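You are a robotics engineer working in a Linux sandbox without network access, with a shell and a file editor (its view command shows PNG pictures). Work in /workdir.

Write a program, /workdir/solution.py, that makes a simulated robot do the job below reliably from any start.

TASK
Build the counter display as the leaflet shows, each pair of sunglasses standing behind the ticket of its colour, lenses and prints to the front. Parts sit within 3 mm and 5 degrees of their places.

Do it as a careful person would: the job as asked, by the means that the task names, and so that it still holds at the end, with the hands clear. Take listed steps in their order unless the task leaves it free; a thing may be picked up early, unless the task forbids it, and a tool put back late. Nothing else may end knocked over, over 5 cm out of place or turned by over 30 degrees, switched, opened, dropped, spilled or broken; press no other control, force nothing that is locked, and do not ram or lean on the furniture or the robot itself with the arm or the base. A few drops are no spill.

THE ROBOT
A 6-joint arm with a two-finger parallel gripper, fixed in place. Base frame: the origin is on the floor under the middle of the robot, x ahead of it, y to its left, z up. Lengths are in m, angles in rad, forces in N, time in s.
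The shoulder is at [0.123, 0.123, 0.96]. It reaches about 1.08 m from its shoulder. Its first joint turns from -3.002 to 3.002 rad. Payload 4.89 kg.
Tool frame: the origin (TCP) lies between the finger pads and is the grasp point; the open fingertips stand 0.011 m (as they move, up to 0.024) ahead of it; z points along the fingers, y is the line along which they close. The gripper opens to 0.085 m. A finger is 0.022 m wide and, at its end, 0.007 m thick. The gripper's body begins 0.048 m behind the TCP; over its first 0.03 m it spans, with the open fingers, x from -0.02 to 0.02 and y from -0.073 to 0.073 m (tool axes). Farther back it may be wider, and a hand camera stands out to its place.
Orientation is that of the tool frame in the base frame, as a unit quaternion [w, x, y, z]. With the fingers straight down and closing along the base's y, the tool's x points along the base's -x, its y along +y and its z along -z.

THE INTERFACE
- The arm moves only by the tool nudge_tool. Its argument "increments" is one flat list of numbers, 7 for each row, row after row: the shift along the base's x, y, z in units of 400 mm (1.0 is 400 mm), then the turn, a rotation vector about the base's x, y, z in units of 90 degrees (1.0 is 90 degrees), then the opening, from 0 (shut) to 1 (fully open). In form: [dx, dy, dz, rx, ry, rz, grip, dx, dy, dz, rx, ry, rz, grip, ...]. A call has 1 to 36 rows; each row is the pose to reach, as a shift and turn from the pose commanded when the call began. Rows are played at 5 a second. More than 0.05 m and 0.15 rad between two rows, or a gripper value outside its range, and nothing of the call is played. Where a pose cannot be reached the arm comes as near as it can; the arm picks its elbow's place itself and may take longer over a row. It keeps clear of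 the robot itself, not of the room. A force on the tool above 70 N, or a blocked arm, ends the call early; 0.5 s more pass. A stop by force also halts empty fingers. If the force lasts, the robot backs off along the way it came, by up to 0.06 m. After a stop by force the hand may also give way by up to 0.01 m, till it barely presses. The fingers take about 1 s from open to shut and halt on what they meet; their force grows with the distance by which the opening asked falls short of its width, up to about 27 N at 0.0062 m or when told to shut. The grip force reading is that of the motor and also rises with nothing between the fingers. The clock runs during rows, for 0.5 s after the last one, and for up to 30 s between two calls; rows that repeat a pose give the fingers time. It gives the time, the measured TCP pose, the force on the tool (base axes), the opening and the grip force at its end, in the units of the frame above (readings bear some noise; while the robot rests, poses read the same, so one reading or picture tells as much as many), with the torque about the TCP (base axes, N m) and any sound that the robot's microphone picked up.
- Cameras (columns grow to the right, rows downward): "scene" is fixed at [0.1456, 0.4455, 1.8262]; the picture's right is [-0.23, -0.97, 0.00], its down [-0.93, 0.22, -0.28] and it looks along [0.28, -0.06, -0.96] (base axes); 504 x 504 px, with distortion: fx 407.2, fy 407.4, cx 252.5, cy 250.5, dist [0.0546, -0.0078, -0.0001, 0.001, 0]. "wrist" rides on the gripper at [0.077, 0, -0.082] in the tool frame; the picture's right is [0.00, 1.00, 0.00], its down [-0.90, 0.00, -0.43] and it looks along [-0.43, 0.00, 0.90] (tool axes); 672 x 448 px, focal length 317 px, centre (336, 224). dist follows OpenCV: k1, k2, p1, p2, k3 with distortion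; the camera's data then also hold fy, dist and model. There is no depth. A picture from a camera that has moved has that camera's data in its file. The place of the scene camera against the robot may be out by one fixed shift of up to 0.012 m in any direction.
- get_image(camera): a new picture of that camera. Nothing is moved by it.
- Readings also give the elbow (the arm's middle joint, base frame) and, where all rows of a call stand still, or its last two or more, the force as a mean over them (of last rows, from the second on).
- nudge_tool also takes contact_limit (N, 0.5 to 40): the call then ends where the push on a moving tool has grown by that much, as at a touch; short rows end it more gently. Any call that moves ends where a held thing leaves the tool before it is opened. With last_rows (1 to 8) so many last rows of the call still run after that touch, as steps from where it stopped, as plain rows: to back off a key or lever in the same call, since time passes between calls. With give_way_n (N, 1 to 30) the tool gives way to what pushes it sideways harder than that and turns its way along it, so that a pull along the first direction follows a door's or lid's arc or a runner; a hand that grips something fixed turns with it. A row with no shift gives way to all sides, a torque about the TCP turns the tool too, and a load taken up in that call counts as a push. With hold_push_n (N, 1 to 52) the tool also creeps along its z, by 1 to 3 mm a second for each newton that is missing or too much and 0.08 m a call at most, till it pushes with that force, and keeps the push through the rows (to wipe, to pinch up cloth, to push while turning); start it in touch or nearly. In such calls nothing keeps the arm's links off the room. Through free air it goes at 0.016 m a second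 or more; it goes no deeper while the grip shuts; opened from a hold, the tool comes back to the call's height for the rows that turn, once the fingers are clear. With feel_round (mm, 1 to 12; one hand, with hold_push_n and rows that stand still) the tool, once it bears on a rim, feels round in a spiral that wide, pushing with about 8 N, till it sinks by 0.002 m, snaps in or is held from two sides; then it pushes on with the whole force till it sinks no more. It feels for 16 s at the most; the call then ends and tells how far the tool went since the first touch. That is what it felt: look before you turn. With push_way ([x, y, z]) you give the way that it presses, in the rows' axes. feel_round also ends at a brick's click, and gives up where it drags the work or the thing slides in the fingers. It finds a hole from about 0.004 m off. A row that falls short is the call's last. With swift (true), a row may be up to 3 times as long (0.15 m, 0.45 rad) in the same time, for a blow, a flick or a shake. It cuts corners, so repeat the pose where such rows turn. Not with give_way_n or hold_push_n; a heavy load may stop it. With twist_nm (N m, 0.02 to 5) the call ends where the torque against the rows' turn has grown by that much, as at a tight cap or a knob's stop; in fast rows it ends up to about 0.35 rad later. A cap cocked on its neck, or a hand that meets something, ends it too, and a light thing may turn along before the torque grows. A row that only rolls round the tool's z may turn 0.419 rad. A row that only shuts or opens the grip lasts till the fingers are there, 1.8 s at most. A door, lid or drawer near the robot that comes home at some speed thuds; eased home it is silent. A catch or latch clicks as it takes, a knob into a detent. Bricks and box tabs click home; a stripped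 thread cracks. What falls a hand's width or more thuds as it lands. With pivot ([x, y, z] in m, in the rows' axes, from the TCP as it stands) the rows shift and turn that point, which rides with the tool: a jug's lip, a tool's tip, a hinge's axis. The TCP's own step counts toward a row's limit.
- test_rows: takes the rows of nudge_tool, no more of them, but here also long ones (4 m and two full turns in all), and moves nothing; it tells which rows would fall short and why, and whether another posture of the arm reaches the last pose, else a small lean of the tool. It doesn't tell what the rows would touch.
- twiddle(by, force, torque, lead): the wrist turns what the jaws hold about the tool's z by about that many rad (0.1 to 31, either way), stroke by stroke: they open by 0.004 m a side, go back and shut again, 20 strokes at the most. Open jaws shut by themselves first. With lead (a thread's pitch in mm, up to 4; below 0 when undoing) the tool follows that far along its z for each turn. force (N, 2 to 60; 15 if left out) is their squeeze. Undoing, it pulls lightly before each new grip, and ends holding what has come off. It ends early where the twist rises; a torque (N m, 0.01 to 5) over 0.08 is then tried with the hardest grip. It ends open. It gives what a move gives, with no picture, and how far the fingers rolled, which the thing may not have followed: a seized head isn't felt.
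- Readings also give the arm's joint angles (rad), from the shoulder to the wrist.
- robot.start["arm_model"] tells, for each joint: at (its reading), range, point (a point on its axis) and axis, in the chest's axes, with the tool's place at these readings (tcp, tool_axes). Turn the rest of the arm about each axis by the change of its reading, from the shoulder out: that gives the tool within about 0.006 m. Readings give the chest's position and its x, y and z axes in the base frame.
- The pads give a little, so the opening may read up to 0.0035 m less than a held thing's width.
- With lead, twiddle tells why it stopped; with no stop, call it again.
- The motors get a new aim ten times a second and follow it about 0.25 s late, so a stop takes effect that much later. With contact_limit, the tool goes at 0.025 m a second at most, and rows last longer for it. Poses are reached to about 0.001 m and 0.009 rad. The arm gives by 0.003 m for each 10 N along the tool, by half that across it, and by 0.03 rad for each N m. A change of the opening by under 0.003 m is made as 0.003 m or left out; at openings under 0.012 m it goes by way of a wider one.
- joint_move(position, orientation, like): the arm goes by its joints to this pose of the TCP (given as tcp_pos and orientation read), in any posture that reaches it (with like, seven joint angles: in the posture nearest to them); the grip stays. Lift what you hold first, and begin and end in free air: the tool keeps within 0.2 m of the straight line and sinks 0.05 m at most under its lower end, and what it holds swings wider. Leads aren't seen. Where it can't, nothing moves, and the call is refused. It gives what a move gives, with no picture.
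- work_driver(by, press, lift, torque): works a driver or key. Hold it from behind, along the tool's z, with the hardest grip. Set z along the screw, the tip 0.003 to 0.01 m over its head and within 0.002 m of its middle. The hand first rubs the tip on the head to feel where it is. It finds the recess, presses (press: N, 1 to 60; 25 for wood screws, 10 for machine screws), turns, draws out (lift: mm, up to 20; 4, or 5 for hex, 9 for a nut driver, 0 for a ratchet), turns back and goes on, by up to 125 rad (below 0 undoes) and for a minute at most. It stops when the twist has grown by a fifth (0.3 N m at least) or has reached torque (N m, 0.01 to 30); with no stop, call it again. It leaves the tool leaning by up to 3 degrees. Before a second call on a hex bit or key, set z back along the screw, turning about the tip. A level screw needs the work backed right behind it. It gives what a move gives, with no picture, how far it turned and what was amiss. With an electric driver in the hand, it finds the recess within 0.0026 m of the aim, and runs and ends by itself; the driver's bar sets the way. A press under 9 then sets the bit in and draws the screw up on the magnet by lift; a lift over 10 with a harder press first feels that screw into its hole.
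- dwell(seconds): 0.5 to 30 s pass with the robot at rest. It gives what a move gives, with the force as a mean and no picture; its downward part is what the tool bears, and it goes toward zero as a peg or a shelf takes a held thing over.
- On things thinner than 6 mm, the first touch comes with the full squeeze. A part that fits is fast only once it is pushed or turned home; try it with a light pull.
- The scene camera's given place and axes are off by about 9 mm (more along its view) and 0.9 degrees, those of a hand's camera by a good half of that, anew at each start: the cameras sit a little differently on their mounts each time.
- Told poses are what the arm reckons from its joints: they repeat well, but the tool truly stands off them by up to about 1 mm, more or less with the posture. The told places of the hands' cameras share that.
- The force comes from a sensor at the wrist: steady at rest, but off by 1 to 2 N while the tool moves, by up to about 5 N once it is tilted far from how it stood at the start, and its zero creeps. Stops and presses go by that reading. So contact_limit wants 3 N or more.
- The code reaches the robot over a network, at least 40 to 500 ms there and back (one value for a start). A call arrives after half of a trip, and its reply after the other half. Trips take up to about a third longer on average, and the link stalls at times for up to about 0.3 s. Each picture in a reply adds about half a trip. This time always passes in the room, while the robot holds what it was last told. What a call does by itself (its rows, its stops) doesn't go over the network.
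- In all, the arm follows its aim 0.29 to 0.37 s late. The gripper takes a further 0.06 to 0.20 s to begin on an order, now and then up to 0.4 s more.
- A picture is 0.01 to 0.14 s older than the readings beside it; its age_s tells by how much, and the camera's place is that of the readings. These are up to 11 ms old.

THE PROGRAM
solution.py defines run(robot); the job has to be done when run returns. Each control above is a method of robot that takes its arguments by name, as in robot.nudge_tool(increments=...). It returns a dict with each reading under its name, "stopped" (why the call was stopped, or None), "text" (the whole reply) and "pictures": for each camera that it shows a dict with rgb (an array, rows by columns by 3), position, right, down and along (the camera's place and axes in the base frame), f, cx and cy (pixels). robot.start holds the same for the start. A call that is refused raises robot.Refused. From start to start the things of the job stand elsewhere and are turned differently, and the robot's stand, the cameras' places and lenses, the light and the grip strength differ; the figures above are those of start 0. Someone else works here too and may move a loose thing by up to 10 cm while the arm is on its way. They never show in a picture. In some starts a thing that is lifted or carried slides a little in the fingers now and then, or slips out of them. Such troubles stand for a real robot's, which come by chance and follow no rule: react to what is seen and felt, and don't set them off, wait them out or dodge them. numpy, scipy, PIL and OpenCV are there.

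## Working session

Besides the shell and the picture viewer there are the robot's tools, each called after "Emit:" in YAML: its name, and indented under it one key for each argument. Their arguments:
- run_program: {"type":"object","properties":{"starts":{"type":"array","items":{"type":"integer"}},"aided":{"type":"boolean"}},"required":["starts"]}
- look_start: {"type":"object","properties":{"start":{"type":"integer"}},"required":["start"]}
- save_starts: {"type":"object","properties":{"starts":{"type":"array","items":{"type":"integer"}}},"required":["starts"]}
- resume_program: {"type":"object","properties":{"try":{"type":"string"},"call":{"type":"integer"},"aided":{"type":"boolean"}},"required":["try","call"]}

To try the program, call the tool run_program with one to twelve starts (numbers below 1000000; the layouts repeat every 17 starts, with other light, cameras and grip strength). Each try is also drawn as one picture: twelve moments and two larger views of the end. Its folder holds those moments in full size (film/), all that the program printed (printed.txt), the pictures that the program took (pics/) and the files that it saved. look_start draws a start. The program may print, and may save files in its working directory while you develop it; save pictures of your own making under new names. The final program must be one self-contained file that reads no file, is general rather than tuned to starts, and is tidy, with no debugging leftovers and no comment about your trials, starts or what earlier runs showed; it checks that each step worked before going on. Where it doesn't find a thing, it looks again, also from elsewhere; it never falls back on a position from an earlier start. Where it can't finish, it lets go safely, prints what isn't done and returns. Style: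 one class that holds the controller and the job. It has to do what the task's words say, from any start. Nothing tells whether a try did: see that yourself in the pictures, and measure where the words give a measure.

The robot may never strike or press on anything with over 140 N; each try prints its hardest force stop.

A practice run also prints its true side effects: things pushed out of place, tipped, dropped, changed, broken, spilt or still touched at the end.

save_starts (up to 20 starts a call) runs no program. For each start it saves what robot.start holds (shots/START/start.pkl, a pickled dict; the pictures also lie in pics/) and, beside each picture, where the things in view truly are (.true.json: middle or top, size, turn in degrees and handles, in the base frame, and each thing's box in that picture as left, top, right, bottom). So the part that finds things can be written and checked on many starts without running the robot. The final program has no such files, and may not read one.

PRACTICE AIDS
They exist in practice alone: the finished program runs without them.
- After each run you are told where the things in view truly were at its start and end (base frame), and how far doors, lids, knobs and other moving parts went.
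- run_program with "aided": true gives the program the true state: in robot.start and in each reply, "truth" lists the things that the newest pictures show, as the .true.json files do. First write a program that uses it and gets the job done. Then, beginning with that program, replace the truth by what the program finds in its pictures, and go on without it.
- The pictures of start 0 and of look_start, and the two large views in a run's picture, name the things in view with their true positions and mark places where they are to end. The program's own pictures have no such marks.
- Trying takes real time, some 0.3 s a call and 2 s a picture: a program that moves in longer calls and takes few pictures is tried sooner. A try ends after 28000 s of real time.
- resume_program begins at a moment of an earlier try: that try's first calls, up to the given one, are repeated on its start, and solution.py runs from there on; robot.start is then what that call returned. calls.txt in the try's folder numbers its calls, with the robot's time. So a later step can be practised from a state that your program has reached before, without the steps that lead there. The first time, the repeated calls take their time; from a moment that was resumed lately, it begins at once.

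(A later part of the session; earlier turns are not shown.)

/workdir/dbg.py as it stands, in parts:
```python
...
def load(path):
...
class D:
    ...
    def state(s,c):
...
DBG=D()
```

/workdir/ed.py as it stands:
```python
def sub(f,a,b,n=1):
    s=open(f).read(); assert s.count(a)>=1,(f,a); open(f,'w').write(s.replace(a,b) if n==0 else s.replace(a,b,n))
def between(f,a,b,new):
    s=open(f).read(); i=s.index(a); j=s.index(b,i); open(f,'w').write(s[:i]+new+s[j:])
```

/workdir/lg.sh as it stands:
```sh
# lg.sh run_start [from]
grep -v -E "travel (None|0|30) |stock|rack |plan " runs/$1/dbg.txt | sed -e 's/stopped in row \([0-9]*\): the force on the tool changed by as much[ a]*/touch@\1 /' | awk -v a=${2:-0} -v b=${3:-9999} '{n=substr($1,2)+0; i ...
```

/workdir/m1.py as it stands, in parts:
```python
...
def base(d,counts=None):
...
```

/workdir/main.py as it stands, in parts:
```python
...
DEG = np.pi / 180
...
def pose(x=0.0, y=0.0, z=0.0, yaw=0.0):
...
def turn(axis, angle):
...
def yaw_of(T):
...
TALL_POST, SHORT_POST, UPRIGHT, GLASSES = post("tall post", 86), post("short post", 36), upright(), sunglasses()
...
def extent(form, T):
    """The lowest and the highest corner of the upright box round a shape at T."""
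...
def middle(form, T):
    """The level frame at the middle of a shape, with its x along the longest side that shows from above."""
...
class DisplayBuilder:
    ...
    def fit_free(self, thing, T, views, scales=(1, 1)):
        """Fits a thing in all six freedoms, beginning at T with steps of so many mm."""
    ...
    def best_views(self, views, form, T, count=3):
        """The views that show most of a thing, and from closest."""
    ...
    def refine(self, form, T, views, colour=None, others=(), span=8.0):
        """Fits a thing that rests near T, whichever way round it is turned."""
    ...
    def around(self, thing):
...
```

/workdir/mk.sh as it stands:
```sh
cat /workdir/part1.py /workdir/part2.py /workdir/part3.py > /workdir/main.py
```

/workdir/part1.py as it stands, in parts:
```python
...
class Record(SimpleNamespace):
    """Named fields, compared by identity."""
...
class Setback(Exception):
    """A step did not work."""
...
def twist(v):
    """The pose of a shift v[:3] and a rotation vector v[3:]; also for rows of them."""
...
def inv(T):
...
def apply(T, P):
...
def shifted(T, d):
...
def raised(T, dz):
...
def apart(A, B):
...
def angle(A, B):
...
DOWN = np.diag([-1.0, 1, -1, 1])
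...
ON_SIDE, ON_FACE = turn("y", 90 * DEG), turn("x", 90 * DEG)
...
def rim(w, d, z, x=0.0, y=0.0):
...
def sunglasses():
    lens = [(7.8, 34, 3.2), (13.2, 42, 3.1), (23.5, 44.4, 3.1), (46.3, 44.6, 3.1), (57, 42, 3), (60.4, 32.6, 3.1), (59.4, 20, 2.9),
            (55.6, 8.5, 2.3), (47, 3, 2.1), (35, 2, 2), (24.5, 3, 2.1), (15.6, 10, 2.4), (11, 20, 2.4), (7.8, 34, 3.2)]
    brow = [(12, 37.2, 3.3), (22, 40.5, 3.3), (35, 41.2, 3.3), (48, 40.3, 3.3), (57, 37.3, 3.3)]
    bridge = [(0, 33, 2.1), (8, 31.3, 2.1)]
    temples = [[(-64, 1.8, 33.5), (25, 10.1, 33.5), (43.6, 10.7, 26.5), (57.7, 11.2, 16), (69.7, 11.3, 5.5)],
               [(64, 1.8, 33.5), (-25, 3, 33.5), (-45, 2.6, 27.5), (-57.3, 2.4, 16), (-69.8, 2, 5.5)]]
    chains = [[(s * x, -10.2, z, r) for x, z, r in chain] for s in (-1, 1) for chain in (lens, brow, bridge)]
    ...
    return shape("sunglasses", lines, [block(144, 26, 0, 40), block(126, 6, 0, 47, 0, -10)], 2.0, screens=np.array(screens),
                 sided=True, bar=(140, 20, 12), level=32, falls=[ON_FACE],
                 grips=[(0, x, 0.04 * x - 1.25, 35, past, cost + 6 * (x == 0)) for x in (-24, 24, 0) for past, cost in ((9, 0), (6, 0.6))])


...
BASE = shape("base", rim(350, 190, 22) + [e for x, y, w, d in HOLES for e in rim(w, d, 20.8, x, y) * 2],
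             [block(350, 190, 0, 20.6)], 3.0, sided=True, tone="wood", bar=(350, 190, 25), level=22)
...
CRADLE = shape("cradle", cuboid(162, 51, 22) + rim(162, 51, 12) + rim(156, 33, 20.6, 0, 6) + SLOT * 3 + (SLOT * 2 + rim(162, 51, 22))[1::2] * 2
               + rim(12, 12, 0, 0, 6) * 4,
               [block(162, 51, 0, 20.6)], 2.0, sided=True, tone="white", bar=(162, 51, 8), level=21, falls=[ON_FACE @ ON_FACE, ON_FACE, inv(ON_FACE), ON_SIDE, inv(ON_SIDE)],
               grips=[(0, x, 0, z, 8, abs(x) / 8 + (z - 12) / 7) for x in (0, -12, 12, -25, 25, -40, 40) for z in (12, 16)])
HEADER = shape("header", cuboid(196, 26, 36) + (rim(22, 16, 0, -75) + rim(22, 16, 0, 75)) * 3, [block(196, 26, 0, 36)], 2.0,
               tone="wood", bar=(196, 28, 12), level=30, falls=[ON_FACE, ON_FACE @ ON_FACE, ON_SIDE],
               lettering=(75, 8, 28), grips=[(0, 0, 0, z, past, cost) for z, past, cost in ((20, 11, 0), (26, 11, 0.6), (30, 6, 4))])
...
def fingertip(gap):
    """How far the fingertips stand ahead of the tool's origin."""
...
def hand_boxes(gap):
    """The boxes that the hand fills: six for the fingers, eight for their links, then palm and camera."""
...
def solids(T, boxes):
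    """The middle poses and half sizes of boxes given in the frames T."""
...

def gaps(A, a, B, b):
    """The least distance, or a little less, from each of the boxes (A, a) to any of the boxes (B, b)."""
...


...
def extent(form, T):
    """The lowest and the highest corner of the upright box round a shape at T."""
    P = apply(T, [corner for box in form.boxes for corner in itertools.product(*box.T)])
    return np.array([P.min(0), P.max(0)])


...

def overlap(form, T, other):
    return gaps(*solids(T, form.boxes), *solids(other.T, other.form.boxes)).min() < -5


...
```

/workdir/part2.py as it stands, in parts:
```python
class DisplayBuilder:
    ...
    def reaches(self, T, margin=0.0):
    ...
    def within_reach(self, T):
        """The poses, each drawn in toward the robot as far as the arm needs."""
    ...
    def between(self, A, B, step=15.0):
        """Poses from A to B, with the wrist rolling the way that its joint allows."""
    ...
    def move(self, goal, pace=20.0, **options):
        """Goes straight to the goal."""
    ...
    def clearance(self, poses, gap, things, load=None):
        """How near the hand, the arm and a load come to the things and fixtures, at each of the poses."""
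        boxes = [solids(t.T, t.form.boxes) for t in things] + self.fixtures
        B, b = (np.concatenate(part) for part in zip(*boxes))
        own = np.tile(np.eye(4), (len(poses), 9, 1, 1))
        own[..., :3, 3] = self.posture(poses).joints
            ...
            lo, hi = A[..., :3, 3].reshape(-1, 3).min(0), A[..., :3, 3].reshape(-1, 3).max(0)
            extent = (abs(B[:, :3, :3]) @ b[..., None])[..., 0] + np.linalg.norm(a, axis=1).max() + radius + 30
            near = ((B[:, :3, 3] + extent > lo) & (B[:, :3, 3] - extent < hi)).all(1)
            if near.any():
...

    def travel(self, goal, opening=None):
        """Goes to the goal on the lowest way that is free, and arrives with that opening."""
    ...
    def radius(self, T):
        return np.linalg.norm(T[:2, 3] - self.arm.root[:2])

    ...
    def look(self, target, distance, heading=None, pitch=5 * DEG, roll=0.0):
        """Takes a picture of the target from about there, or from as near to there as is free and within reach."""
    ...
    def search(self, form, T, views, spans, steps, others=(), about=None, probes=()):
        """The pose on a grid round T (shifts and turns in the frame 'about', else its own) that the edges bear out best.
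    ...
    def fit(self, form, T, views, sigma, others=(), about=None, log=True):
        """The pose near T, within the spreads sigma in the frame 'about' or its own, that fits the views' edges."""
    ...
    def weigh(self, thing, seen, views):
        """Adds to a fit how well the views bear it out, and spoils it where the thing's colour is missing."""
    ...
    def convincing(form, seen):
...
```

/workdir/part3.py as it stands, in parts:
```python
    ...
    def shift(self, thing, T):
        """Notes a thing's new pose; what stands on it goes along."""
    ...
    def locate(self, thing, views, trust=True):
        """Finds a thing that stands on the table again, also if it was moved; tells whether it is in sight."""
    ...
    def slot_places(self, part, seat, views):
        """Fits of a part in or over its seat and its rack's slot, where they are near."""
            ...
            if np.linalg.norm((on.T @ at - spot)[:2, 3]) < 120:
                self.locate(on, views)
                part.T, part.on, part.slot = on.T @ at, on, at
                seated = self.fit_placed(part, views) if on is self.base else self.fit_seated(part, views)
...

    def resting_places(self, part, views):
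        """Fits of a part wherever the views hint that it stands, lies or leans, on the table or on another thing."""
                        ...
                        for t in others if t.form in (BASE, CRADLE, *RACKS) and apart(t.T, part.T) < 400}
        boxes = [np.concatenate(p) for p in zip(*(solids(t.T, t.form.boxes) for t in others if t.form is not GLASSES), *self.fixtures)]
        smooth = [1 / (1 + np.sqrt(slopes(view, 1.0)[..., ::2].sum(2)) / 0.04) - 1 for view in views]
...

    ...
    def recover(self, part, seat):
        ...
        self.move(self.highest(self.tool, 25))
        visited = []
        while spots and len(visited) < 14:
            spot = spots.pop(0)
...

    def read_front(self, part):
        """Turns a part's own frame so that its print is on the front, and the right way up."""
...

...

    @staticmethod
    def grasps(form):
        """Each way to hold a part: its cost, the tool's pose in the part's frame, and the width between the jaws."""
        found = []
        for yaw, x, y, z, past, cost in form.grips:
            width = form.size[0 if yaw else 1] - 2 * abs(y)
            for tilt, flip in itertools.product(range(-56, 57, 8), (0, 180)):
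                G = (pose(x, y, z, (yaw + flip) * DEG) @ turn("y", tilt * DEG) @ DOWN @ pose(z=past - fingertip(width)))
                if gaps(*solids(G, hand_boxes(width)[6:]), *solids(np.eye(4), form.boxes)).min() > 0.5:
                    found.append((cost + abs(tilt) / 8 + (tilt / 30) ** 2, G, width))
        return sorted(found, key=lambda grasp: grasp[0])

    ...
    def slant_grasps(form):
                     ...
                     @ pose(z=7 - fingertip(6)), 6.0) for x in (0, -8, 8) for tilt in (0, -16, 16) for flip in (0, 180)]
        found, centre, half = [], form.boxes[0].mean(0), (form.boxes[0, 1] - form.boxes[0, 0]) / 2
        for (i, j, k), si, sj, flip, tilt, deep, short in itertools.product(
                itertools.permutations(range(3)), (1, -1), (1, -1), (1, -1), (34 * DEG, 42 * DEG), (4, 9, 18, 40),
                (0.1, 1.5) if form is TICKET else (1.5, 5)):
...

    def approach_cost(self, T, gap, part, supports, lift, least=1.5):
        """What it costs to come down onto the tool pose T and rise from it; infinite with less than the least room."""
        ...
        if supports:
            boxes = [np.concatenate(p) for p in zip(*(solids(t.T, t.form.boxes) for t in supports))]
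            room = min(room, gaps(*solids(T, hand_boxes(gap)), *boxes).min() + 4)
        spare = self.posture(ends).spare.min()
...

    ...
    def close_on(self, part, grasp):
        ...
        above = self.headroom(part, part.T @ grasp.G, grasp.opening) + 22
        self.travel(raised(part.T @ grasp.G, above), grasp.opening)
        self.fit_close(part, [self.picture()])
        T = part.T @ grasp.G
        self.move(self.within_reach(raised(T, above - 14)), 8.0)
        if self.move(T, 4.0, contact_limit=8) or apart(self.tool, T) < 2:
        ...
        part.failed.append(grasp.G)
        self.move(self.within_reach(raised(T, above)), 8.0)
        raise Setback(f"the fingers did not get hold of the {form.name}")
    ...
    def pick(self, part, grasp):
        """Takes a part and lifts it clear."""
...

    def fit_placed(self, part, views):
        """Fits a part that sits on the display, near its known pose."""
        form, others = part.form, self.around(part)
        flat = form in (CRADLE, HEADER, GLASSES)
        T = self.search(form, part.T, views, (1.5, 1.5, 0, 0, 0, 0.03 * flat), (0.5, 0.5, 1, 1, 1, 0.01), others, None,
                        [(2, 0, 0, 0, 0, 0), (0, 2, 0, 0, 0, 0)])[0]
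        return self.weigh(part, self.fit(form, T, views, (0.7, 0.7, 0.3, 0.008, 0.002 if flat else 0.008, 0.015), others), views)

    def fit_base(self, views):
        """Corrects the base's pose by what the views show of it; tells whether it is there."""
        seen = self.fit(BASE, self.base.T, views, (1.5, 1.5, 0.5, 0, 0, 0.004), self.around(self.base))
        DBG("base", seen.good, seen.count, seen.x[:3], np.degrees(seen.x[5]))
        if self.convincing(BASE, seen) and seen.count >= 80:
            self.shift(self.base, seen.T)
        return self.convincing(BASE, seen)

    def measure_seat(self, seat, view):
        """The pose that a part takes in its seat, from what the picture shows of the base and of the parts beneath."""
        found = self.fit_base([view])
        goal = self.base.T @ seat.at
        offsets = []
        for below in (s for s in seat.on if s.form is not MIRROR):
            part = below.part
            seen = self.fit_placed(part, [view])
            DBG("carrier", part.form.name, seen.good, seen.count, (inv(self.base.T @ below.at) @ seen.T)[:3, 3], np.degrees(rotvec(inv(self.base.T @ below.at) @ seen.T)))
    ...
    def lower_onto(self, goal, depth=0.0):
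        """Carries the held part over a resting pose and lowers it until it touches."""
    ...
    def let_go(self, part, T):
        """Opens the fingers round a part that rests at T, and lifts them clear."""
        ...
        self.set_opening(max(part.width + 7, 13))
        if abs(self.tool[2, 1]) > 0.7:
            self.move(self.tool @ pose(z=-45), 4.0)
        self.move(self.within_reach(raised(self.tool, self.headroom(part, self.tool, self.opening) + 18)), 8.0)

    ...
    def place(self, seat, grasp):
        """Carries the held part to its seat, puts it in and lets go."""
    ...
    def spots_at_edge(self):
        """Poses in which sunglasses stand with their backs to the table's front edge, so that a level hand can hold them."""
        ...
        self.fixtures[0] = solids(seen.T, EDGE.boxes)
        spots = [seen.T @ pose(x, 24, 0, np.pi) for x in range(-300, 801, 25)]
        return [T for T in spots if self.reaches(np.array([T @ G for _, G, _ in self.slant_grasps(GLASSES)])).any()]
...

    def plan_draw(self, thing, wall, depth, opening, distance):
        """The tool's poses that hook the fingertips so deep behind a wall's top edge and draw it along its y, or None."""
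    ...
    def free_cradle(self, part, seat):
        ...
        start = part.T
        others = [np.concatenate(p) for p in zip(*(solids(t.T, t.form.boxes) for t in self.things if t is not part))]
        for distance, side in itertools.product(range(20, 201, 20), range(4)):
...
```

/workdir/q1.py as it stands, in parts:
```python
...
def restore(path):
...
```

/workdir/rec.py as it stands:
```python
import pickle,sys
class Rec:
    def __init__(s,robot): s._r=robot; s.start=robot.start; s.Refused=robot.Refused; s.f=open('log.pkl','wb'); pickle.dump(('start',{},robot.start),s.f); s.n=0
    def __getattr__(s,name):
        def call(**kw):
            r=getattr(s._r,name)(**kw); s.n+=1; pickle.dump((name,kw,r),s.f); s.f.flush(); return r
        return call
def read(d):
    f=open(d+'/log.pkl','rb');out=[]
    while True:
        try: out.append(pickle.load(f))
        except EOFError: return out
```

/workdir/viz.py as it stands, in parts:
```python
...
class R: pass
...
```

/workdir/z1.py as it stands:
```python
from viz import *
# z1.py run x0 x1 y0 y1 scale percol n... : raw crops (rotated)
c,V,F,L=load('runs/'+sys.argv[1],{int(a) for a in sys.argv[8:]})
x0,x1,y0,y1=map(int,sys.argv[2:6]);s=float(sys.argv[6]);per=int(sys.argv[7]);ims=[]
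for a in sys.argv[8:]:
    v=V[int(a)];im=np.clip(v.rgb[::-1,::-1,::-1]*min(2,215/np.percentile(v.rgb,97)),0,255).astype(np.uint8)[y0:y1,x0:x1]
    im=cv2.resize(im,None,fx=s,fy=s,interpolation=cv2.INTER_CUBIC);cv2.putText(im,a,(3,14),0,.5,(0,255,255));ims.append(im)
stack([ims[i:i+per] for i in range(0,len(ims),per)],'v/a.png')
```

View /workdir/v/a.png

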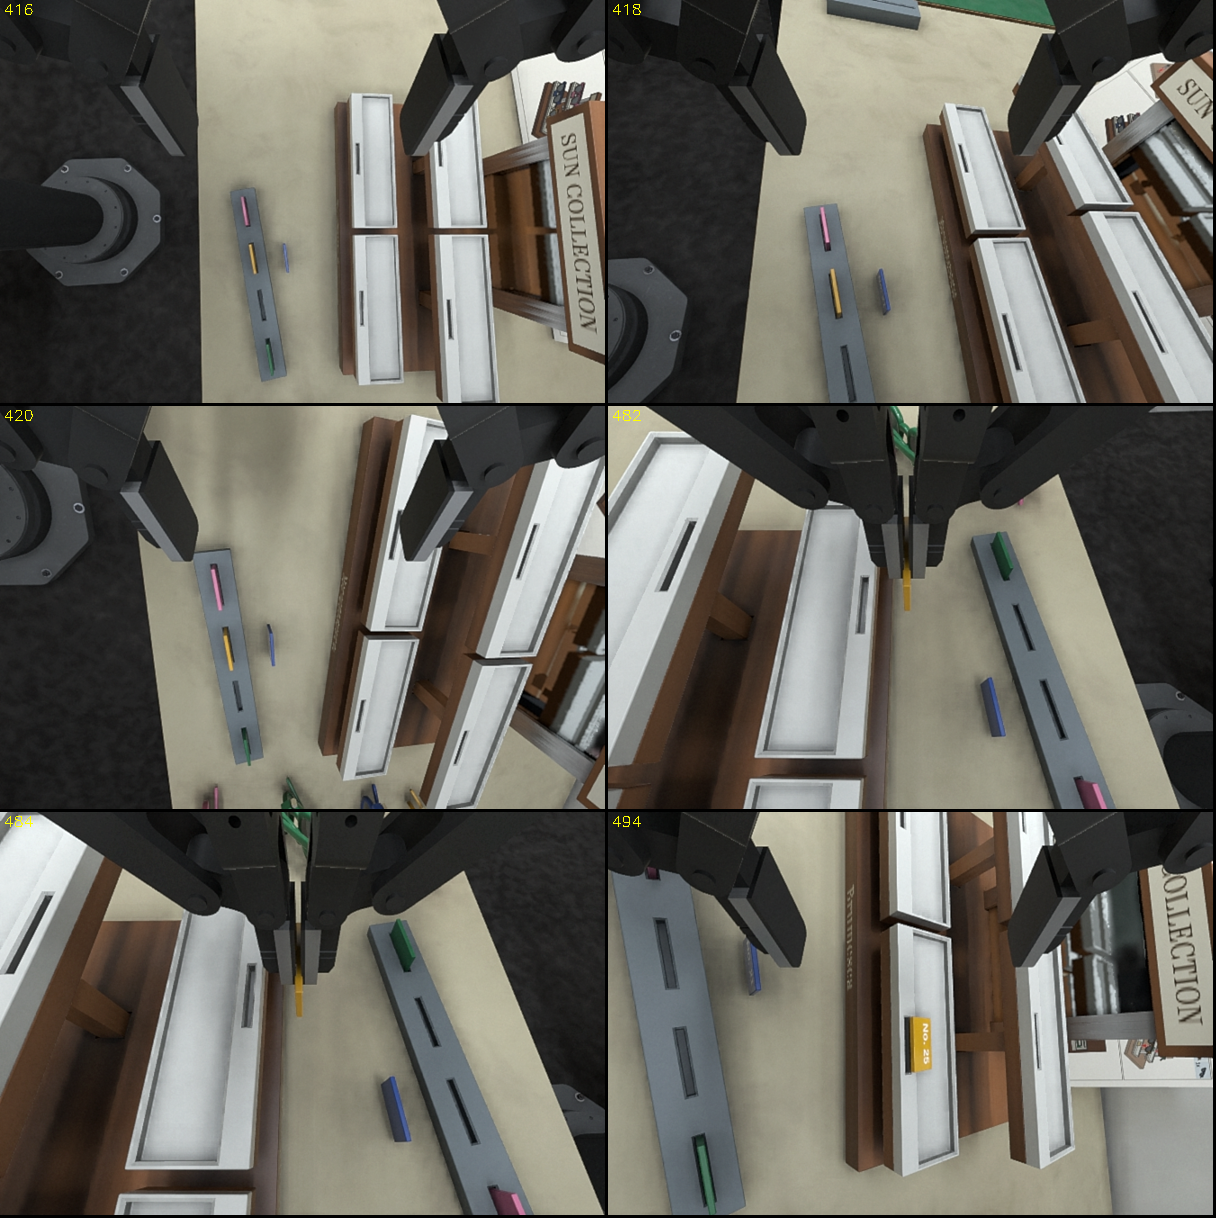

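```bash
cd /workdir; python3 - <<'E'
from q1 import *
for n in (369,399,413,468,494,521,628,657):
    c=restore('runs/031_start69/state%d.pkl'%n);print(n,c.base.T[:3,3],np.degrees(yaw_of(c.base.T)).round(2))
E
sh lg.sh 031_start70 572 632 | grep -v -E "align|anchor" | uniq | head -20; sh lg.sh 031_start70 738 830 | grep -v -E "align|anchor" | uniq | head -30; python3 z1.py 031_start70 100 572 0 448 0.9 3 585 587 589 753 755 757
```

```text
369 [639.96 521.83 738.87] -47.8
399 [639.4  523.01 738.52] -47.7
413 [639.4  523.01 738.52] -47.7
468 [637.03 519.86 738.8 ] -47.42
494 [636.61 519.81 738.47] -47.51
521 [639.66 522.13 738.49] -47.62
628 [639.55 522.3  738.78] -47.68
657 [639.44 522.35 738.85] -47.49
#572 base 0.83 568 [0.46 0.23 -0.04] 0.08
#572 placed upright 294 (0.95 0.62 [-0.11 0.06 -0.06] [0.03 0.03 0.07]) (0.95 0.62 [-0.11 0.06 -0.06] [0.03 0.03 0.07])
#572 placed upright 300 (0.79 0.59 [0.32 0.08 0.17] [0.20 -0.12 0.15]) (0.79 0.59 [0.32 0.08 0.17] [0.20 -0.12 0.15])
#572 placed header 906 (0.93 0.69 [-0.48 0.38 -0.22] [0.32 -0.02 -0.13]) (0.93 0.69 [-0.48 0.38 -0.22] [0.32 -0.02 -0.13])
#572 placed tall post 162 (0.92 0.55 [-0.13 0.63 0.18] [0.04 0.05 0.15]) (0.92 0.55 [-0.13 0.63 0.18] [0.04 0.05 0.15])
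#572 placed tall post 159 (0.96 0.57 [0.20 0.18 0.14] [0.00 -0.15 0.20]) (0.96 0.57 [0.20 0.18 0.14] [0.00 -0.15 0.20])
#572 placed cradle 2016 (0.92 0.69 [-0.80 0.41 0.13] [0.08 0.09 -0.39]) (0.92 0.69 [-0.80 0.41 0.13] [0.08 0.09 -0.39])
#572 placed cradle 2182 (0.92 0.71 [-0.57 0.63 0.06] [0.19 0.02 0.28]) (0.92 0.71 [-0.57 0.63 0.06] [0.19 0.02 0.28])
#572 placed cradle 2377 (0.89 0.64 [0.21 1.05 -0.00] [0.08 0.09 0.05]) (0.89 0.64 [0.21 1.05 -0.00] [0.08 0.09 0.05])
#572 placed cradle 2045 (0.89 0.69 [0.26 0.12 0.04] [-0.08 -0.13 0.16]) (0.89 0.69 [0.26 0.12 0.04] [-0.08 -0.13 0.16])
#572 placed ticket 435 (0.75 0.47 [-1.85 -0.06 -0.09] [0.11 0.23 -0.49]) (0.68 0.47 [-0.91 3.53 -0.52] [16.3 -3.05 -2.29])
#572 placed ticket 435 (0.82 0.47 [-0.36 0.26 -0.10] [-0.35 -0.18 0.45]) (0.80 0.49 [-0.30 1.26 -0.64] [3.62 0.78 0.10])
#572 placed ticket 432 (0.86 0.51 [0.41 0.93 -0.44] [-0.10 -0.32 -0.37]) (0.88 0.52 [0.53 1.19 -0.43] [1.17 -0.91 -0.86])
#572 placed ticket 432 (0.71 0.58 [0.77 0.00 -0.42] [-0.16 -0.03 0.21]) (0.73 0.58 [0.29 -0.01 -0.36] [-0.13 1.62 1.36])
#572 ===== sunglasses blue [-85.0 -56.0 58.0]
#574 grasp 14.9 [-29.0 -2.21 52.5] 16.0 43.6
#576 pregrasp 0.85 742 [0.20 0.26 0.48] [-0.00 0.00 -0.10]
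#579 gripped 22.1 21.6 [-0.20 -0.60 1.20] [0.57 -0.40 -0.80]
#582 NOTE staged lift
#582   move stopped in row 5: the held thing left the tool (staged) [0.00 -0.10 -6.00] gap 0.00 F [-0.90 -0.60 0.10] ()
#738 base 0.91 138 [0.32 0.15 0.15] 0.01
#738 placed cradle 795 (0.89 0.68 [0.16 1.30 0.72] [0.25 -0.18 0.13]) (0.89 0.68 [0.16 1.30 0.72] [0.25 -0.18 0.13])
#738 placed sunglasses 1020 (0.78 0.46 [1.48 0.49 0.79] [-0.14 0.01 -0.42]) (0.78 0.46 [1.46 0.45 0.82] [-0.26 -0.00 -0.43])
#738 ===== sunglasses green [85.0 16.0 108.0]
#740 grasp 10.4 [31.3 -0.29 51.5] 24.0 47.4
#742 pregrasp 0.84 693 [-0.17 -0.04 -0.05] [0.00 0.00 -0.14]
#745 gripped 25.2 25.4 [0.20 0.40 1.00] [0.12 -0.53 -0.65]
#748 held sunglasses  (0.40 0.60 [-0.04 -0.02 0.10] 0.08) 
#750 NOTE staged travel
#750   move stopped in row 6: the held thing left the tool (staged) [31.6 -126.9 30.5] gap 0.00 F [1.50 0.20 -0.30] ()
#750 SETBACK the sunglasses left the fingers
#750 ===== sunglasses green [85.0 16.0 108.0]
#757 NOTE recover (0.50 0.32 338 None [-98.3 151.1 110.6] [-0.00 -0.20 1.00]) (0.38 0.31 288 None [-99.1 155.4 115.9] [0.00 -0.00 1.00])
#763 NOTE recover (0.39 0.38 1328 None [13.7 -240.6 -110.5] [0.00 0.00 1.00]) (0.40 0.35 1354 None [11.3 -235.2 -110.7] [-0.00 -0.00 1.00])
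#769 NOTE recover (0.40 0.31 1856 None [10.6 -18.1 1.46] [-0.00 0.40 -0.90])
#775 NOTE recover
#781 NOTE recover
#787 NOTE recover
#793 NOTE recover
#799 NOTE recover (0.68 0.54 31 None [-150.5 262.3 103.5] [-0.00 1.00 -0.00])
#805 NOTE recover
#811 NOTE recover
#817 NOTE recover
#817 SETBACK the sunglasses was not found again
#817 SETBACK the sunglasses is lost
#823 base 0.80 553 [0.06 0.04 0.19] 0.00
#823 placed upright 178 (0.97 0.65 [-0.07 0.12 -0.06] [0.34 0.35 -0.21]) (0.97 0.65 [-0.07 0.12 -0.06] [0.34 0.35 -0.21])
#823 placed upright 297 (0.86 0.58 [0.15 -0.36 0.17] [0.26 -0.16 0.43]) (0.86 0.58 [0.15 -0.36 0.17] [0.26 -0.16 0.43])
#823 placed header 908 (0.85 0.68 [-0.36 0.43 0.03] [0.43 -0.11 -0.21]) (0.85 0.68 [-0.36 0.43 0.03] [0.43 -0.11 -0.21])
#823 placed tall post 166 (0.91 0.53 [0.35 0.23 0.18] [-0.04 0.09 0.07]) (0.91 0.53 [0.35 0.23 0.18] [-0.04 0.09 0.07])
```

View /workdir/v/a.png

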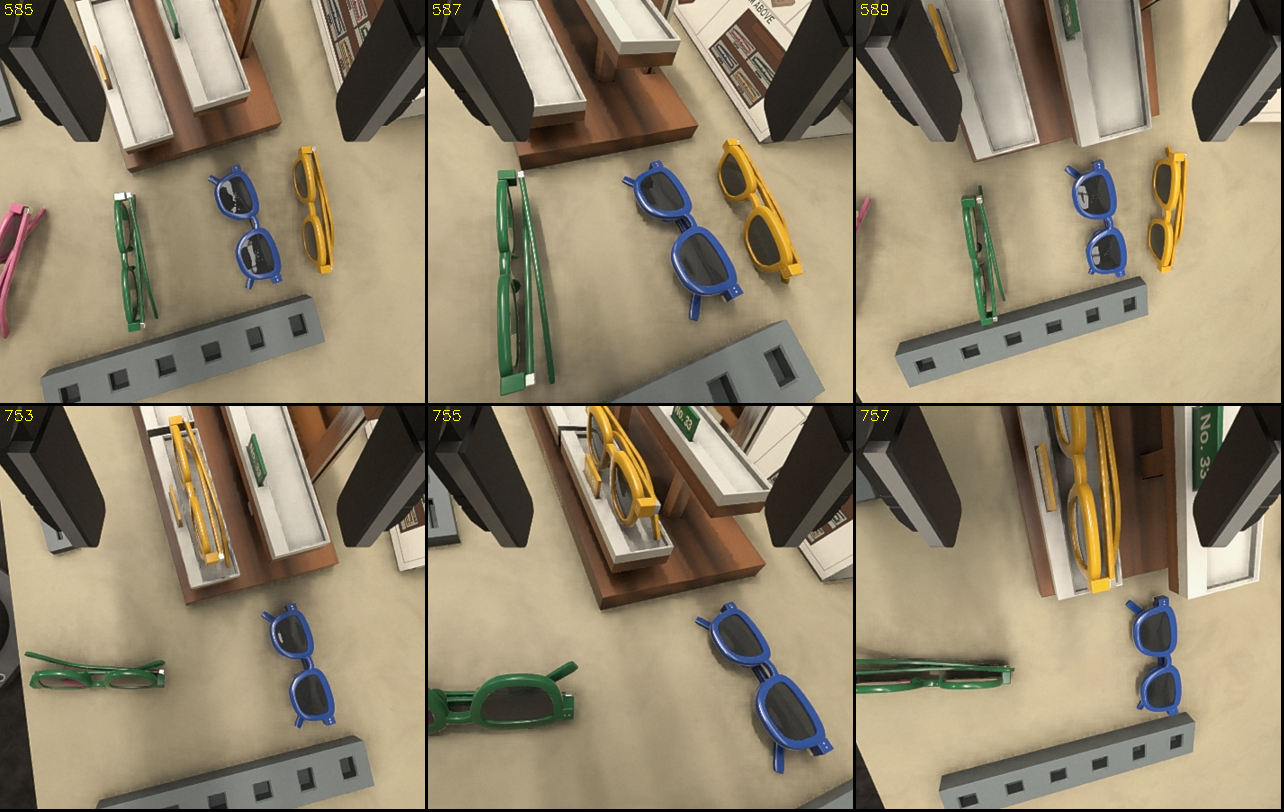

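```bash
cd /workdir; python3 tr.py 031_start70 "green sun" 757 769; python3 tr.py 031_start70 "blue sun" 589; cat > t22.py <<'E'
from q1 import *
from scipy.spatial import ConvexHull
# resting poses of the glasses model from its hull
P=GLASSES.P;R=GLASSES.R
dirs=np.random.default_rng(0).normal(size=(200,3));dirs/=np.linalg.norm(dirs,axis=1)[:,None]
Q=(P[:,None]+R[:,None,None]*dirs).reshape(-1,3)
tem=(R==1.8);Q=np.vstack([Q,P[tem]+(0,0,3),P[tem]-(0,0,3)])
H=ConvexHull(Q);com=np.array([0,-7.5,27])
out={}
for s,e in zip(H.simplices,H.equations):
    n=e[:3];d=-(n@com+e[3]);foot=com+n*d
    b=np.linalg.lstsq(np.vstack([Q[s].T,np.ones(3)]),np.r_[foot,1],rcond=None)[0]
    if (b>-0.001).all(): print('up',(-n).round(2),'h %.1f'%d,b.round(2))
d='runs/031_start70'
for n,ns,col,ups in ((582,(585,587,589),'blue',[turn('x',-90*DEG)]),(750,(765,767,769),'green',[turn('x',-153*DEG),turn('x',180*DEG),turn('x',155*DEG)])):
    c=restore(d+'/state%d.pkl'%n);part=[t for t in c.things if t.colour==col and t.form is GLASSES][0]
    _,V,F,L=load(d,set(ns));views=[V[k] for k in ns]
    tr=[t for t in L[ns[-1]][2]['truth'] if col+' sun' in t['name']] if not isinstance(L[ns[-1]][2]['truth'],dict) else [t for t in L[ns[-1]][2]['truth']['things'] if col+' sun' in t['name']]
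    t=tr[0];ims=[]
    for U in ups:
        lo,hi=extent(GLASSES,U)
        T=pose(t['centre'][0]*1000,t['centre'][1]*1000,c.table,t['yaw']*DEG)@pose(*-(lo+hi)[:2]/2,-lo[2]-3)@U
        part.T=T;s=c.refine(GLASSES,T,views,col,c.around(part))
        if not s.count: print('none');continue
        s=c.fit_free(part,s.T,views,(3,2,1,1));print(col,'%.2f %.2f'%(s.good,s.worth),s.T[2,:3].round(2),middle(GLASSES,s.T)[:3,3]-np.array(t['centre'])*1000)
E
python3 t22.py
```

```text
589 blue sunglasses [277.4  14.8  10. ] yaw 0.0 tilt 87
up [ 0.01 -0.21  0.98] h 26.3 [0.35 0.04 0.6 ]
up [-0.   -0.14  0.99] h 26.3 [0.07 0.3  0.63]
up [ 0.   -0.5  -0.87] h 17.0 [0.51 0.38 0.11]
up [ 0.09 -1.   -0.02] h 17.2 [0.72 0.04 0.24]
up [0.   1.   0.02] h 5.7 [0.37 0.33 0.3 ]
blue 0.65 0.49 [ 0.08 -1.    0.03] [-0.41 -0.7   0.41]Traceback (most recent call last):
  File "/workdir/t22.py", line 19, in <module>
    t=tr[0];ims=[]
      ~~^^^
IndexError: list index out of range
```

```bash
cd /workdir; cat > t23.py <<'E'
from ed import *
f='part1.py'
sub(f,'falls=[ON_FACE],\n                 grips=[(0, x, 0.04','falls=[ON_FACE, inv(ON_FACE) @ turn("z", -5 * DEG), turn("x", -150 * DEG)],\n                 grips=[(0, x, 0.04')
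sub(f,'''    P = apply(T, [corner for box in form.boxes for corner in itertools.product(*box.T)])
    return np.array([P.min(0), P.max(0)])''','''    P, R = apply(T, form.P), form.R[:, None]
    return np.array([(P - R).min(0), (P + R).max(0)])''')
sub(f,'''def overlap(form''','''def retreat(T, distance):
    """The tool's pose so far back from T: straight up, or along the fingers where one of them lies beneath the other."""
    return T @ pose(z=-distance) if abs(T[2, 1]) > 0.3 else raised(T, distance)


def overlap(form''')
f='part2.py'
sub(f,'''        boxes = [solids(t.T, t.form.boxes) for t in things] + self.fixtures
        B, b = (np.concatenate(part) for part in zip(*boxes))
''','''        B, b = obstacles(things, self.fixtures)
''')
sub(f,'''            extent = (abs(B''','''            span = (abs(B''')
sub(f,'''near = ((B[:, :3, 3] + extent > lo) & (B[:, :3, 3] - extent < hi)).all(1)''','''near = ((B[:, :3, 3] + span > lo) & (B[:, :3, 3] - span < hi)).all(1)''')
sub(f,'''        return np.linalg.norm(T[:2, 3] - self.arm.root[:2])''','''        return np.linalg.norm(T[..., :2, 3] - self.arm.root[:2], axis=-1)''')
sub('part1.py','''def gaps(A''','''def obstacles(things, fixtures=()):
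    """The boxes of things and fixtures, all in one list."""
    return [np.concatenate(part) for part in zip(*(solids(t.T, t.form.boxes) for t in things), *fixtures)]


def gaps(A''')
f='part3.py'
sub(f,'''[np.concatenate(p) for p in zip(*(solids(t.T, t.form.boxes) for t in others if t.form is not GLASSES), *self.fixtures)]''','''obstacles([t for t in others if t.form is not GLASSES], self.fixtures[1:])''')
sub(f,'''            boxes = [np.concatenate(p) for p in zip(*(solids(t.T, t.form.boxes) for t in supports))]
            room = min(room, gaps(*solids(T, hand_boxes(gap)), *boxes).min() + 4)''','''            room = min(room, gaps(*solids(T, hand_boxes(gap)), *obstacles(supports)).min() + 4)''')
sub(f,'''[np.concatenate(p) for p in zip(*(solids(t.T, t.form.boxes) for t in self.things if t is not part))]''','''obstacles([t for t in self.things if t is not part])''')
sub(f,'''                self.locate(on, views)
''','''                if on is self.base:
                    self.fit_base(views)
                else:
                    self.locate(on, views)
''')
between(f,'''        visited = []
''','''    def read_front''','''        visited, best = [], None
        while spots and len(visited) < 14 and not (best and len(spots) <= best.behind):
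            spot = spots.pop(0)
            if any(np.linalg.norm(spot - other) < 45 for other in visited):
                continue
            visited.append(spot)
            part.T = pose(*spot[:2], self.table, yaw_of(self.bench.T))
            views = [self.look(spot, distance, None, pitch * DEG, roll * DEG)
                     for distance, pitch, roll in ((320, 5, 0), (230, 15, 25), (230, 15, -25))]
            fits = self.slot_places(part, seat, views)
            if not any(seen.good > 0.75 and seen.worth > 0.5 for seen in fits):
                fits += self.resting_places(part, views)
            for seen in fits:
                seen.rank, seen.at = seen.worth * seen.count / (seen.count + 60), middle(form, seen.T)[:3, 3]
            fits = sorted((seen for seen in fits if self.convincing(form, seen)), key=lambda seen: -seen.rank)
            DBG("NOTE recover", *[(seen.good, seen.worth, seen.count, seen.place[0] and seen.place[0].form.name, seen.at - spot, seen.T[2, :3].round(1)) for seen in fits[:3]])
            for seen in fits:
                sure = seen.rank > 0.33 and (seen.good + seen.worth > 1 or form is GLASSES)
                if sure and np.linalg.norm(seen.at - spot) < 50 and (best is None or seen.rank > best.rank):
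                    best = Record(**vars(seen), behind=best.behind if best else len(spots))
            spots[:0] = [seen.at for seen in fits[:1] if seen.rank > (best.rank if best else 0.2)]
        if best is None:
            self.things.remove(part)
            raise Setback(f"the {form.name} was not found again")
        part.T, (part.on, part.slot, part.sunk) = best.T, best.place
        part.astray = not part.on and not (best.T[2, 2] > 0.999 and best.T[2, 3] < self.table + 3)

''')
between(f,'''    @staticmethod
    def slant_grasps''','''        found, centre, half''','''    @staticmethod
    def slant_grasps(form):
        """The same for a fallen part: across one of its edges; for sunglasses the temples, a lens or its lower rim."""
        if form is GLASSES:
            sides = [(pose(0, 3, 33.5) @ inv(ON_FACE), 6.0, (0, -8, 8), (0, -16, 16)),
                     (pose(0, -10, 23.6) @ ON_FACE, 47.0, (-35, 35), (0, -48, 48, -56, 56)),
                     (pose(0, -10.2, 10) @ turn("x", np.pi), 4.0, (-35, 35), (0, -16, 16))]
            return [(abs(x) / 4 + abs(tilt) / 16, pose(x) @ side @ pose(yaw=flip * DEG) @ turn("y", tilt * DEG) @ DOWN
                     @ pose(z=7 - fingertip(width)), width)
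                    for side, width, places, tilts in sides for x, tilt, flip in itertools.product(places, tilts, (0, 180))]
''')
sub(f,'(34 * DEG, 42 * DEG), (4, 9, 18, 40),','(0, 34 * DEG, 42 * DEG), (4, 9, 18, 40),')
sub(f,'''        self.travel(raised(part.T @ grasp.G, above), grasp.opening)''','''        self.travel(retreat(part.T @ grasp.G, above), grasp.opening)''')
sub(f,'''self.within_reach(raised(T, above - 14))''','''self.within_reach(retreat(T, above - 14))''')
sub(f,'''self.within_reach(raised(T, above))''','''self.within_reach(retreat(T, above))''')
sub(f,'''        if abs(self.tool[2, 1]) > 0.7:
            self.move(self.tool @ pose(z=-45), 4.0)
''','''        if abs(self.tool[2, 1]) > 0.3:
            self.move(retreat(self.tool, 45), 4.0)
''')
between(f,'''        spots = [seen.T @ pose(x, 24, 0, np.pi)''','''    def plan_draw''','''        return np.array([seen.T @ pose(x, 24, 0, np.pi) for x in range(-300, 801, 25)])

    def plan_turn(self, part, R, holds, spots, steepest):
        """The best hold and goal for turning a part to the attitude R and setting it down at one of the spots, or None.

        Where the hand would have to lean more than one of the steepest angles, the part is left to tip the rest of the way.
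        """
        form, others, plans = part.form, obstacles([t for t in self.things if t is not part], self.fixtures[1:]), []
        options = [(hold, np.arccos(np.clip(-(R @ hold.G)[2, 2], -1, 1)), limit * DEG) for hold in holds for limit in steepest]
        options = [(hold.cost + 10 * max(lean - limit, 0), hold, max(lean - limit, 0)) for hold, lean, limit in options
                   if lean - limit < (65 * DEG if form is GLASSES else 0)]
        for cost, hold, short in sorted(options, key=lambda option: option[0])[:12]:
            axis = np.cross((R @ hold.G)[:3, 2], (0, 0, -1))
            U = twist(np.r_[0, 0, 0, axis * short / max(np.linalg.norm(axis), 1e-9)]) @ R
            low, high = extent(form, U)
            goals = spots @ pose(*-(low + high)[:2] / 2, -low[2]) @ U
            goals = goals[self.reaches(goals @ hold.G, 20)]
            room = gaps(*solids(goals, form.boxes), *others).min(-1) - 60 * short
            tolls = (apart(goals, part.T) / 100 + angle(goals, part.T) + np.maximum(self.radius(goals) - 720, 0) / 30
                     + np.maximum(60 - room, 0) / 10)
            plans += [(cost + tolls[i] + self.approach_cost(goals[i] @ hold.G, hold.width + 7, part, [], 30), hold, goals[i])
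                      for i in np.argsort(tolls)[:40] if room[i] > 10]
        return min((plan for plan in plans if np.isfinite(plan[0])), key=lambda plan: plan[0], default=None)

    def stand_up(self, part):
        """Sets a fallen part down upright, or else so that the next turn can do that, or else where there is more room.

        Sunglasses can be stood up only when they lie on their lenses.
        """
        holds = [Record(G=G, width=width, opening=width + slack, lift=30,
                        cost=cost + toll + 4 * sum(np.allclose(G, other) for other in part.failed)
                        + self.approach_cost(part.T @ G, width + slack, part, [], 30, -6))
                 for cost, G, width in self.slant_grasps(part.form) if (part.T @ G)[2, 2] < -0.5 and abs((part.T @ G)[2, 1]) < 0.6
                 for slack, toll in ((18, 0), (9, 2))]
        holds = [hold for hold in holds if np.isfinite(hold.cost)]
        grid = itertools.product(*(np.arange(a + 40, b, 40) for a, b in zip(self.bench.low, self.bench.high)), np.arange(8) * np.pi / 4)
        spots = np.array([pose(*apply(self.bench.T, (x, y, 0))[:2], self.table, yaw) for x, y, yaw in grid])
        if part.form is not GLASSES:
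            aims = [(R, spots, (60,)) for R in (np.eye(4), ON_SIDE, inv(ON_SIDE)) if R[2, 2] > 0.5 or R[2] @ part.T[2] < 0.7]
        elif part.T[2, 1] > 0.7:
            aims = [(np.eye(4), self.spots_at_edge(), (91,))]
        else:
            aims = [(ON_FACE, spots, (35, 62))]
        aims.append((shifted(part.T, -part.T[:3, 3]), spots, (60,)))
        plan = next(filter(None, (self.plan_turn(part, R, holds, *where) for R, *where in aims)), None)
        if plan is None:
            raise Setback(f"no way was found to stand the {part.form.name} up")
        cost, hold, goal = plan
        DBG("NOTE stand up", cost, goal[2, :3], (inv(self.bench.T) @ goal)[:2, 3], hold.G[:3, 2:].T)
        part.origin, part.on = part.T, None
        self.pick(part, hold)
        self.lower_onto(goal)
        self.let_go(part, goal)
        part.astray, part.sunk = True, 0

''')
sub(f,'R[2] @ part.T[2] < 0.7]','R[2, :3] @ part.T[2, :3] < 0.7]')
between(f,'''    def fit_placed''','''    def measure_seat''','''    def fit_placed(self, part, views):
        """Fits a part that sits on the display, near its known pose."""
        form, others = part.form, self.around(part)
        flat = form in (CRADLE, HEADER, GLASSES)
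        sigma = (0.7, 0.7, 0.3, 0.008, 0.002 if flat else 0.008, 0.015)
        near, far = (self.weigh(part, self.fit(form, self.search(form, part.T, views, (span, span, 0, 0, 0, 0.03 * flat), (step, step, 1, 1, 1, 0.01),
                                                                 others, None, [(2, 0, 0, 0, 0, 0), (0, 2, 0, 0, 0, 0)])[0], views, sigma, others), views)
                     for span, step in ((1.5, 0.5), (6 * flat, 1)))
        return far if flat and far.worth > near.worth + 0.05 and far.good > near.good else near

    def fit_base(self, views):
        """Corrects the base's pose by what the views show of it; tells whether it is there."""
        others, sigma = self.around(self.base), (1.5, 1.5, 0.5, 0, 0, 0.004)
        seen = self.fit(BASE, self.base.T, views, sigma, others)
        if seen.good < 0.65 and seen.count >= 150:
            far = self.fit(BASE, self.search(BASE, self.base.T, views, (6, 6, 0, 0, 0, 0.02), (1.5, 1.5, 1, 1, 1, 0.01), others)[0],
                           views, sigma, others)
            seen = far if far.good > seen.good + 0.1 else seen
        DBG("base", seen.good, seen.count, (inv(self.base.T) @ seen.T)[:3, 3], np.degrees(seen.x[5]))
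        if seen.good > 0.55 and seen.count >= 80:
            self.shift(self.base, seen.T)
        return self.convincing(BASE, seen)

''')
E
python3 t23.py && sh mk.sh && cat > t22.py <<'E'
from q1 import *
import time
dbg.DBG.echo=True
d='runs/031_start70'
class Stop(Exception): pass
def stop(*a): raise Stop
for n,ns,col in ((582,(585,587,589),'blue'),(750,(765,767,769),'green')):
    c=restore(d+'/state%d.pkl'%n);part=[t for t in c.things if t.colour==col and t.form is GLASSES][0]
    _,V,F,L=load(d,set(ns));views=[V[k] for k in ns]
    part.T=pose(*dict(blue=(750,430),green=(590,320))[col],740);t=time.time()
    fits=sorted(c.resting_places(part,views),key=lambda s:-s.worth)
    for s in fits[:4]: print(col,'%.2f %.2f'%(s.good,s.worth),s.count,s.T[2,:3].round(2),middle(GLASSES,s.T)[:3,3])
    print(time.time()-t);part.T=fits[0].T;c.pick=stop;t=time.time()
    try: c.stand_up(part)
    except Stop: print(time.time()-t)
E
python3 t22.py
```

```text
blue 0.62 0.54 1303 [ 0.09 -1.    0.  ] [765.47 444.21 750.15]
blue 0.65 0.50 1295 [ 0.08 -1.    0.03] [765.57 444.34 750.36]
blue 0.50 0.47 1351 [ 0.07 -0.97  0.24] [766.84 446.34 749.39]
blue 0.43 0.36 1683 [-0.11  0.99 -0.02] [764.53 445.4  768.96]
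9.014564752578735
#0 NOTE stand up 19.5 [0.09 -1.00 0.00] [468.0 -302.2] [[0.00 1.00 -0.00] [-35.0 -24.6 23.6]]
2.0027265548706055
green 0.55 0.52 1696 [-0.   -0.5  -0.87] [583.01 313.27 757.17]
green 0.56 0.47 1665 [-0.01 -0.5  -0.87] [582.91 313.13 757.82]
green 0.33 0.29 2090 [ 0. -0.  1.] [576.66 320.82 763.15]
green 0.31 0.28 2090 [ 0. -0.  1.] [577.48 321.39 763.24]
8.064351081848145
#0 NOTE stand up 21.8 [0.13 0.88 -0.45] [227.2 -303.5] [[-0.28 0.00 0.96] [39.8 -10.2 -6.72]]
1.7675755023956299
```

```bash
cd /workdir; echo "[dict(state='031_start70/state582',seats=[16]),dict(state='031_start70/state750',seats=[19])]" > resume.txt; sed -n '582p;750p' runs/031_start70/calls.txt
```

```text
582 1324.4 s nudge_tool
750 1665.2 s nudge_tool
```

Emit:
resume_program:
  try: "031_start70"
  call: 582
  aided: true

```text
start 70: the program ran to its end; ended at 1518 s after 90 calls; force stops 0; side effects: show blue pair on the floor; picture: runs/032_start70/film.png
truly, at the start (base frame, m): display base middle [0.573, 0.646, 0.751], turned -40.0 degrees; short post middle [0.87, 0.245, 0.763], turned -169.0 degrees; display cradle middle [0.149, 0.735, 0.751], turned -44.0 degrees; blue ticket middle [0.396, 0.455, 0.757], turned -38.0 degrees; blue sunglasses middle [0.737, 0.419, 0.764], turned -48.0 degrees; short post middle [0.823, 0.164, 0.763], turned -64.0 degrees; display cradle middle [0.26, 0.738, 0.751], turned -38.0 degrees; yellow ticket middle [0.348, 0.491, 0.757], turned -38.0 degrees; yellow sunglasses middle [0.824, 0.503, 0.764], turned -51.0 degrees; tall post middle [0.768, 0.272, 0.794], turned -44.0 degrees; display cradle middle [0.33, 0.826, 0.751], turned -63.0 degrees; pink ticket middle [0.301, 0.528, 0.757], turned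 -38.0 degrees; pink sunglasses middle [0.577, 0.272, 0.764], turned -75.0 degrees; tall post middle [0.803, 0.308, 0.794], turned -44.0 degrees; display cradle middle [0.428, 0.945, 0.751], turned 35.0 degrees; green ticket middle [0.443, 0.418, 0.757], turned -38.0 degrees
truly, at the end (base frame, m): display base middle [0.544, 0.612, 0.751], turned -40.0 degrees; display cradle middle [0.57, 0.51, 0.793], turned -39.0 degrees; blue ticket middle [0.426, 0.604, 0.809], turned -40.0 degrees; blue sunglasses middle [-0.412, 0.508, 0.013], turned 32.0 degrees; display cradle middle [0.617, 0.565, 0.843], turned -39.0 degrees; yellow ticket middle [0.558, 0.495, 0.809], turned -39.0 degrees; yellow sunglasses middle [0.824, 0.503, 0.764], turned -51.0 degrees; display cradle middle [0.439, 0.619, 0.793], turned -40.0 degrees; pink ticket middle [0.474, 0.659, 0.859], turned -40.0 degrees; pink sunglasses middle [0.577, 0.272, 0.764], turned -75.0 degrees; display cradle middle [0.486, 0.674, 0.843], turned -40.0 degrees; green sunglasses middle [0.68, 0.351, 0.764], turned -50.0 degrees; grooved upright middle [0.649, 0.62, 0.829], turned -40.0 degrees; header sign middle [0.592, 0.669, 0.92], turned -40.0 degrees; display leaflet middle [0.737, 0.837, 0.873], turned -46.0 degrees; post holder middle [0.785, 0.29, 0.75], turned -44.0 degrees
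```

```bash
cd /workdir; sh lg.sh 032_start70 | grep -v -E "align|anchor" | uniq | head -50; python3 - <<'E'
import rec
L=rec.read('runs/032_start70')
for n,(a,k,r) in enumerate(L):
    if 'thud' in r.get('text','') or 'sound' in r.get('text',''): print(n,[l for l in r['text'].split('\n') if 'thud' in l or 'sound' in l])
E
```

```text
#1 ===== sunglasses blue [-85.0 -56.0 58.0]
#8 NOTE recover (0.63 0.54 1297 None [28.8 25.2 -13.5] [0.10 -1.00 0.00]) (0.68 0.50 1294 None [29.0 25.6 -13.5] [0.10 -1.00 0.00]) (0.51 0.47 1309 None [30.6 27.4 -14.6]
#8 NOTE stand up 19.6 [0.09 -1.00 0.00] [468.0 -302.2] [[0.00 1.00 -0.00] [-35.0 -24.6 23.6]]
#8 grasp 12.5 [-35.0 -24.6 23.6] 90.0 65.0
#10 pregrasp 0.60 332 [-0.65 -0.42 0.12] [0.04 -0.45 0.00]
#13 gripped 47.3 47.0 [0.50 0.30 1.00] [0.64 0.72 0.01]
#16 held sunglasses  (0.30 0.39 [-0.05 -0.11 -0.19] -0.11) (0.34 0.50 [1.04 -0.17 -0.53] -1.24) 
#16 travel 70 0 1.50 [15.2 17.6]
#18 held sunglasses  (0.34 0.42 [0.27 0.26 -0.11] -0.12) 
#19   move touch@19 [-0.28 0.33 6.66] gap 47.3 F [1.30 -0.50 1.60] ()
#19 rested [1.30 -0.50 1.60] [-0.05 -0.55 -0.36]
#21 ===== sunglasses blue [-85.0 -56.0 58.0]
#28 NOTE recover (0.55 0.54 1317 None [-0.24 -0.65 -12.6] [0.10 -1.00 0.00]) (0.61 0.48 1297 None [-0.11 -0.86 -13.0] [0.10 -1.00 0.10]) (0.41 0.34 1786 None [1.04 0.13 5
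#28 NOTE stand up 35.9 [0.88 0.47 0.00] [-327.8 -286.5] [[-0.83 0.56 -0.00] [47.1 -18.2 23.6]]
#28 grasp 14.3 [47.1 -18.2 23.6] 90.0 65.0
#30 pregrasp 0.56 308 [0.46 0.10 0.48] [-0.02 0.28 -0.00]
#33 gripped 47.3 47.0 [-2.30 0.70 1.00] [0.20 -0.18 -0.02]
#36 held sunglasses  (0.21 0.51 [0.12 -0.25 0.19] -0.03) (0.30 0.51 [-0.88 0.12 0.45] -1.18) SLID
#38 held sunglasses  (0.30 0.62 [-0.09 -0.02 0.54] 0.27) 
#39 rested [1.70 0.30 -0.70] [-5.28 -1.94 0.45]
#40   move None [0.00 -0.10 0.00] gap 54.5 F [1.70 0.30 -0.50] (heard: thud)
#41 ===== sunglasses blue [-85.0 -56.0 58.0]
#48 NOTE recover
#54 NOTE recover
#60 base 0.77 463 [-0.15 0.41 -0.37] 0.03
#60 NOTE recover
#66 NOTE recover
#72 NOTE recover (0.57 0.35 79 None [-225.7 -109.1 -0.07] [-0.00 -0.00 1.00])
#78 NOTE recover
#84 NOTE recover
#90 NOTE recover
#90 SETBACK the sunglasses was not found again
#90 SETBACK the sunglasses is lost
40 ['heard: thud']
```

```bash
cd /workdir; cat > t24.py <<'E'
from q1 import *
import glob,time
for d in sorted(glob.glob('runs/019*')+glob.glob('runs/022*')):
    n=min(int(p.split('state')[-1][:-4]) for p in glob.glob(d+'/state[0-9]*.pkl'))
    c=restore(d+'/state%d.pkl'%n);_,V,F,L=load(d,set(range(1,n+1)));views=[v for v in V.values() if v.tool is not None]
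    guess=pose(*apply(c.bench.T,(0,c.bench.low[1]-20,0))[:2],c.table,yaw_of(c.bench.T));t=time.time()
    near=c.best_views(views,EDGE,guess)
    seen=c.fit(EDGE,c.search(EDGE,guess,near,(0,90,0,0,0,0.2),(3,3,1,1,1,0.015))[0],near,(0,3,0,0,0,0.02))
    inside=min(apply(inv(seen.T)@t.T,t.form.P)[:,1].min() for t in c.things)
    print(d[5:],'%.2f'%seen.good,seen.count,'%.0f %.1f'%((inv(guess)@seen.T)[1,3],np.degrees(yaw_of(inv(guess)@seen.T))),'nearest thing %.0f'%inside,c.bench.low.round(),c.bench.high.round(),'%.1fs'%(time.time()-t))
E
python3 t24.py
```

```text
Traceback (most recent call last):
  File "/workdir/t24.py", line 6, in <module>
    guess=pose(*apply(c.bench.T,(0,c.bench.low[1]-20,0))[:2],c.table,yaw_of(c.bench.T));t=time.time()
                      ^^^^^^^
AttributeError: 'DisplayBuilder' object has no attribute 'bench'
```

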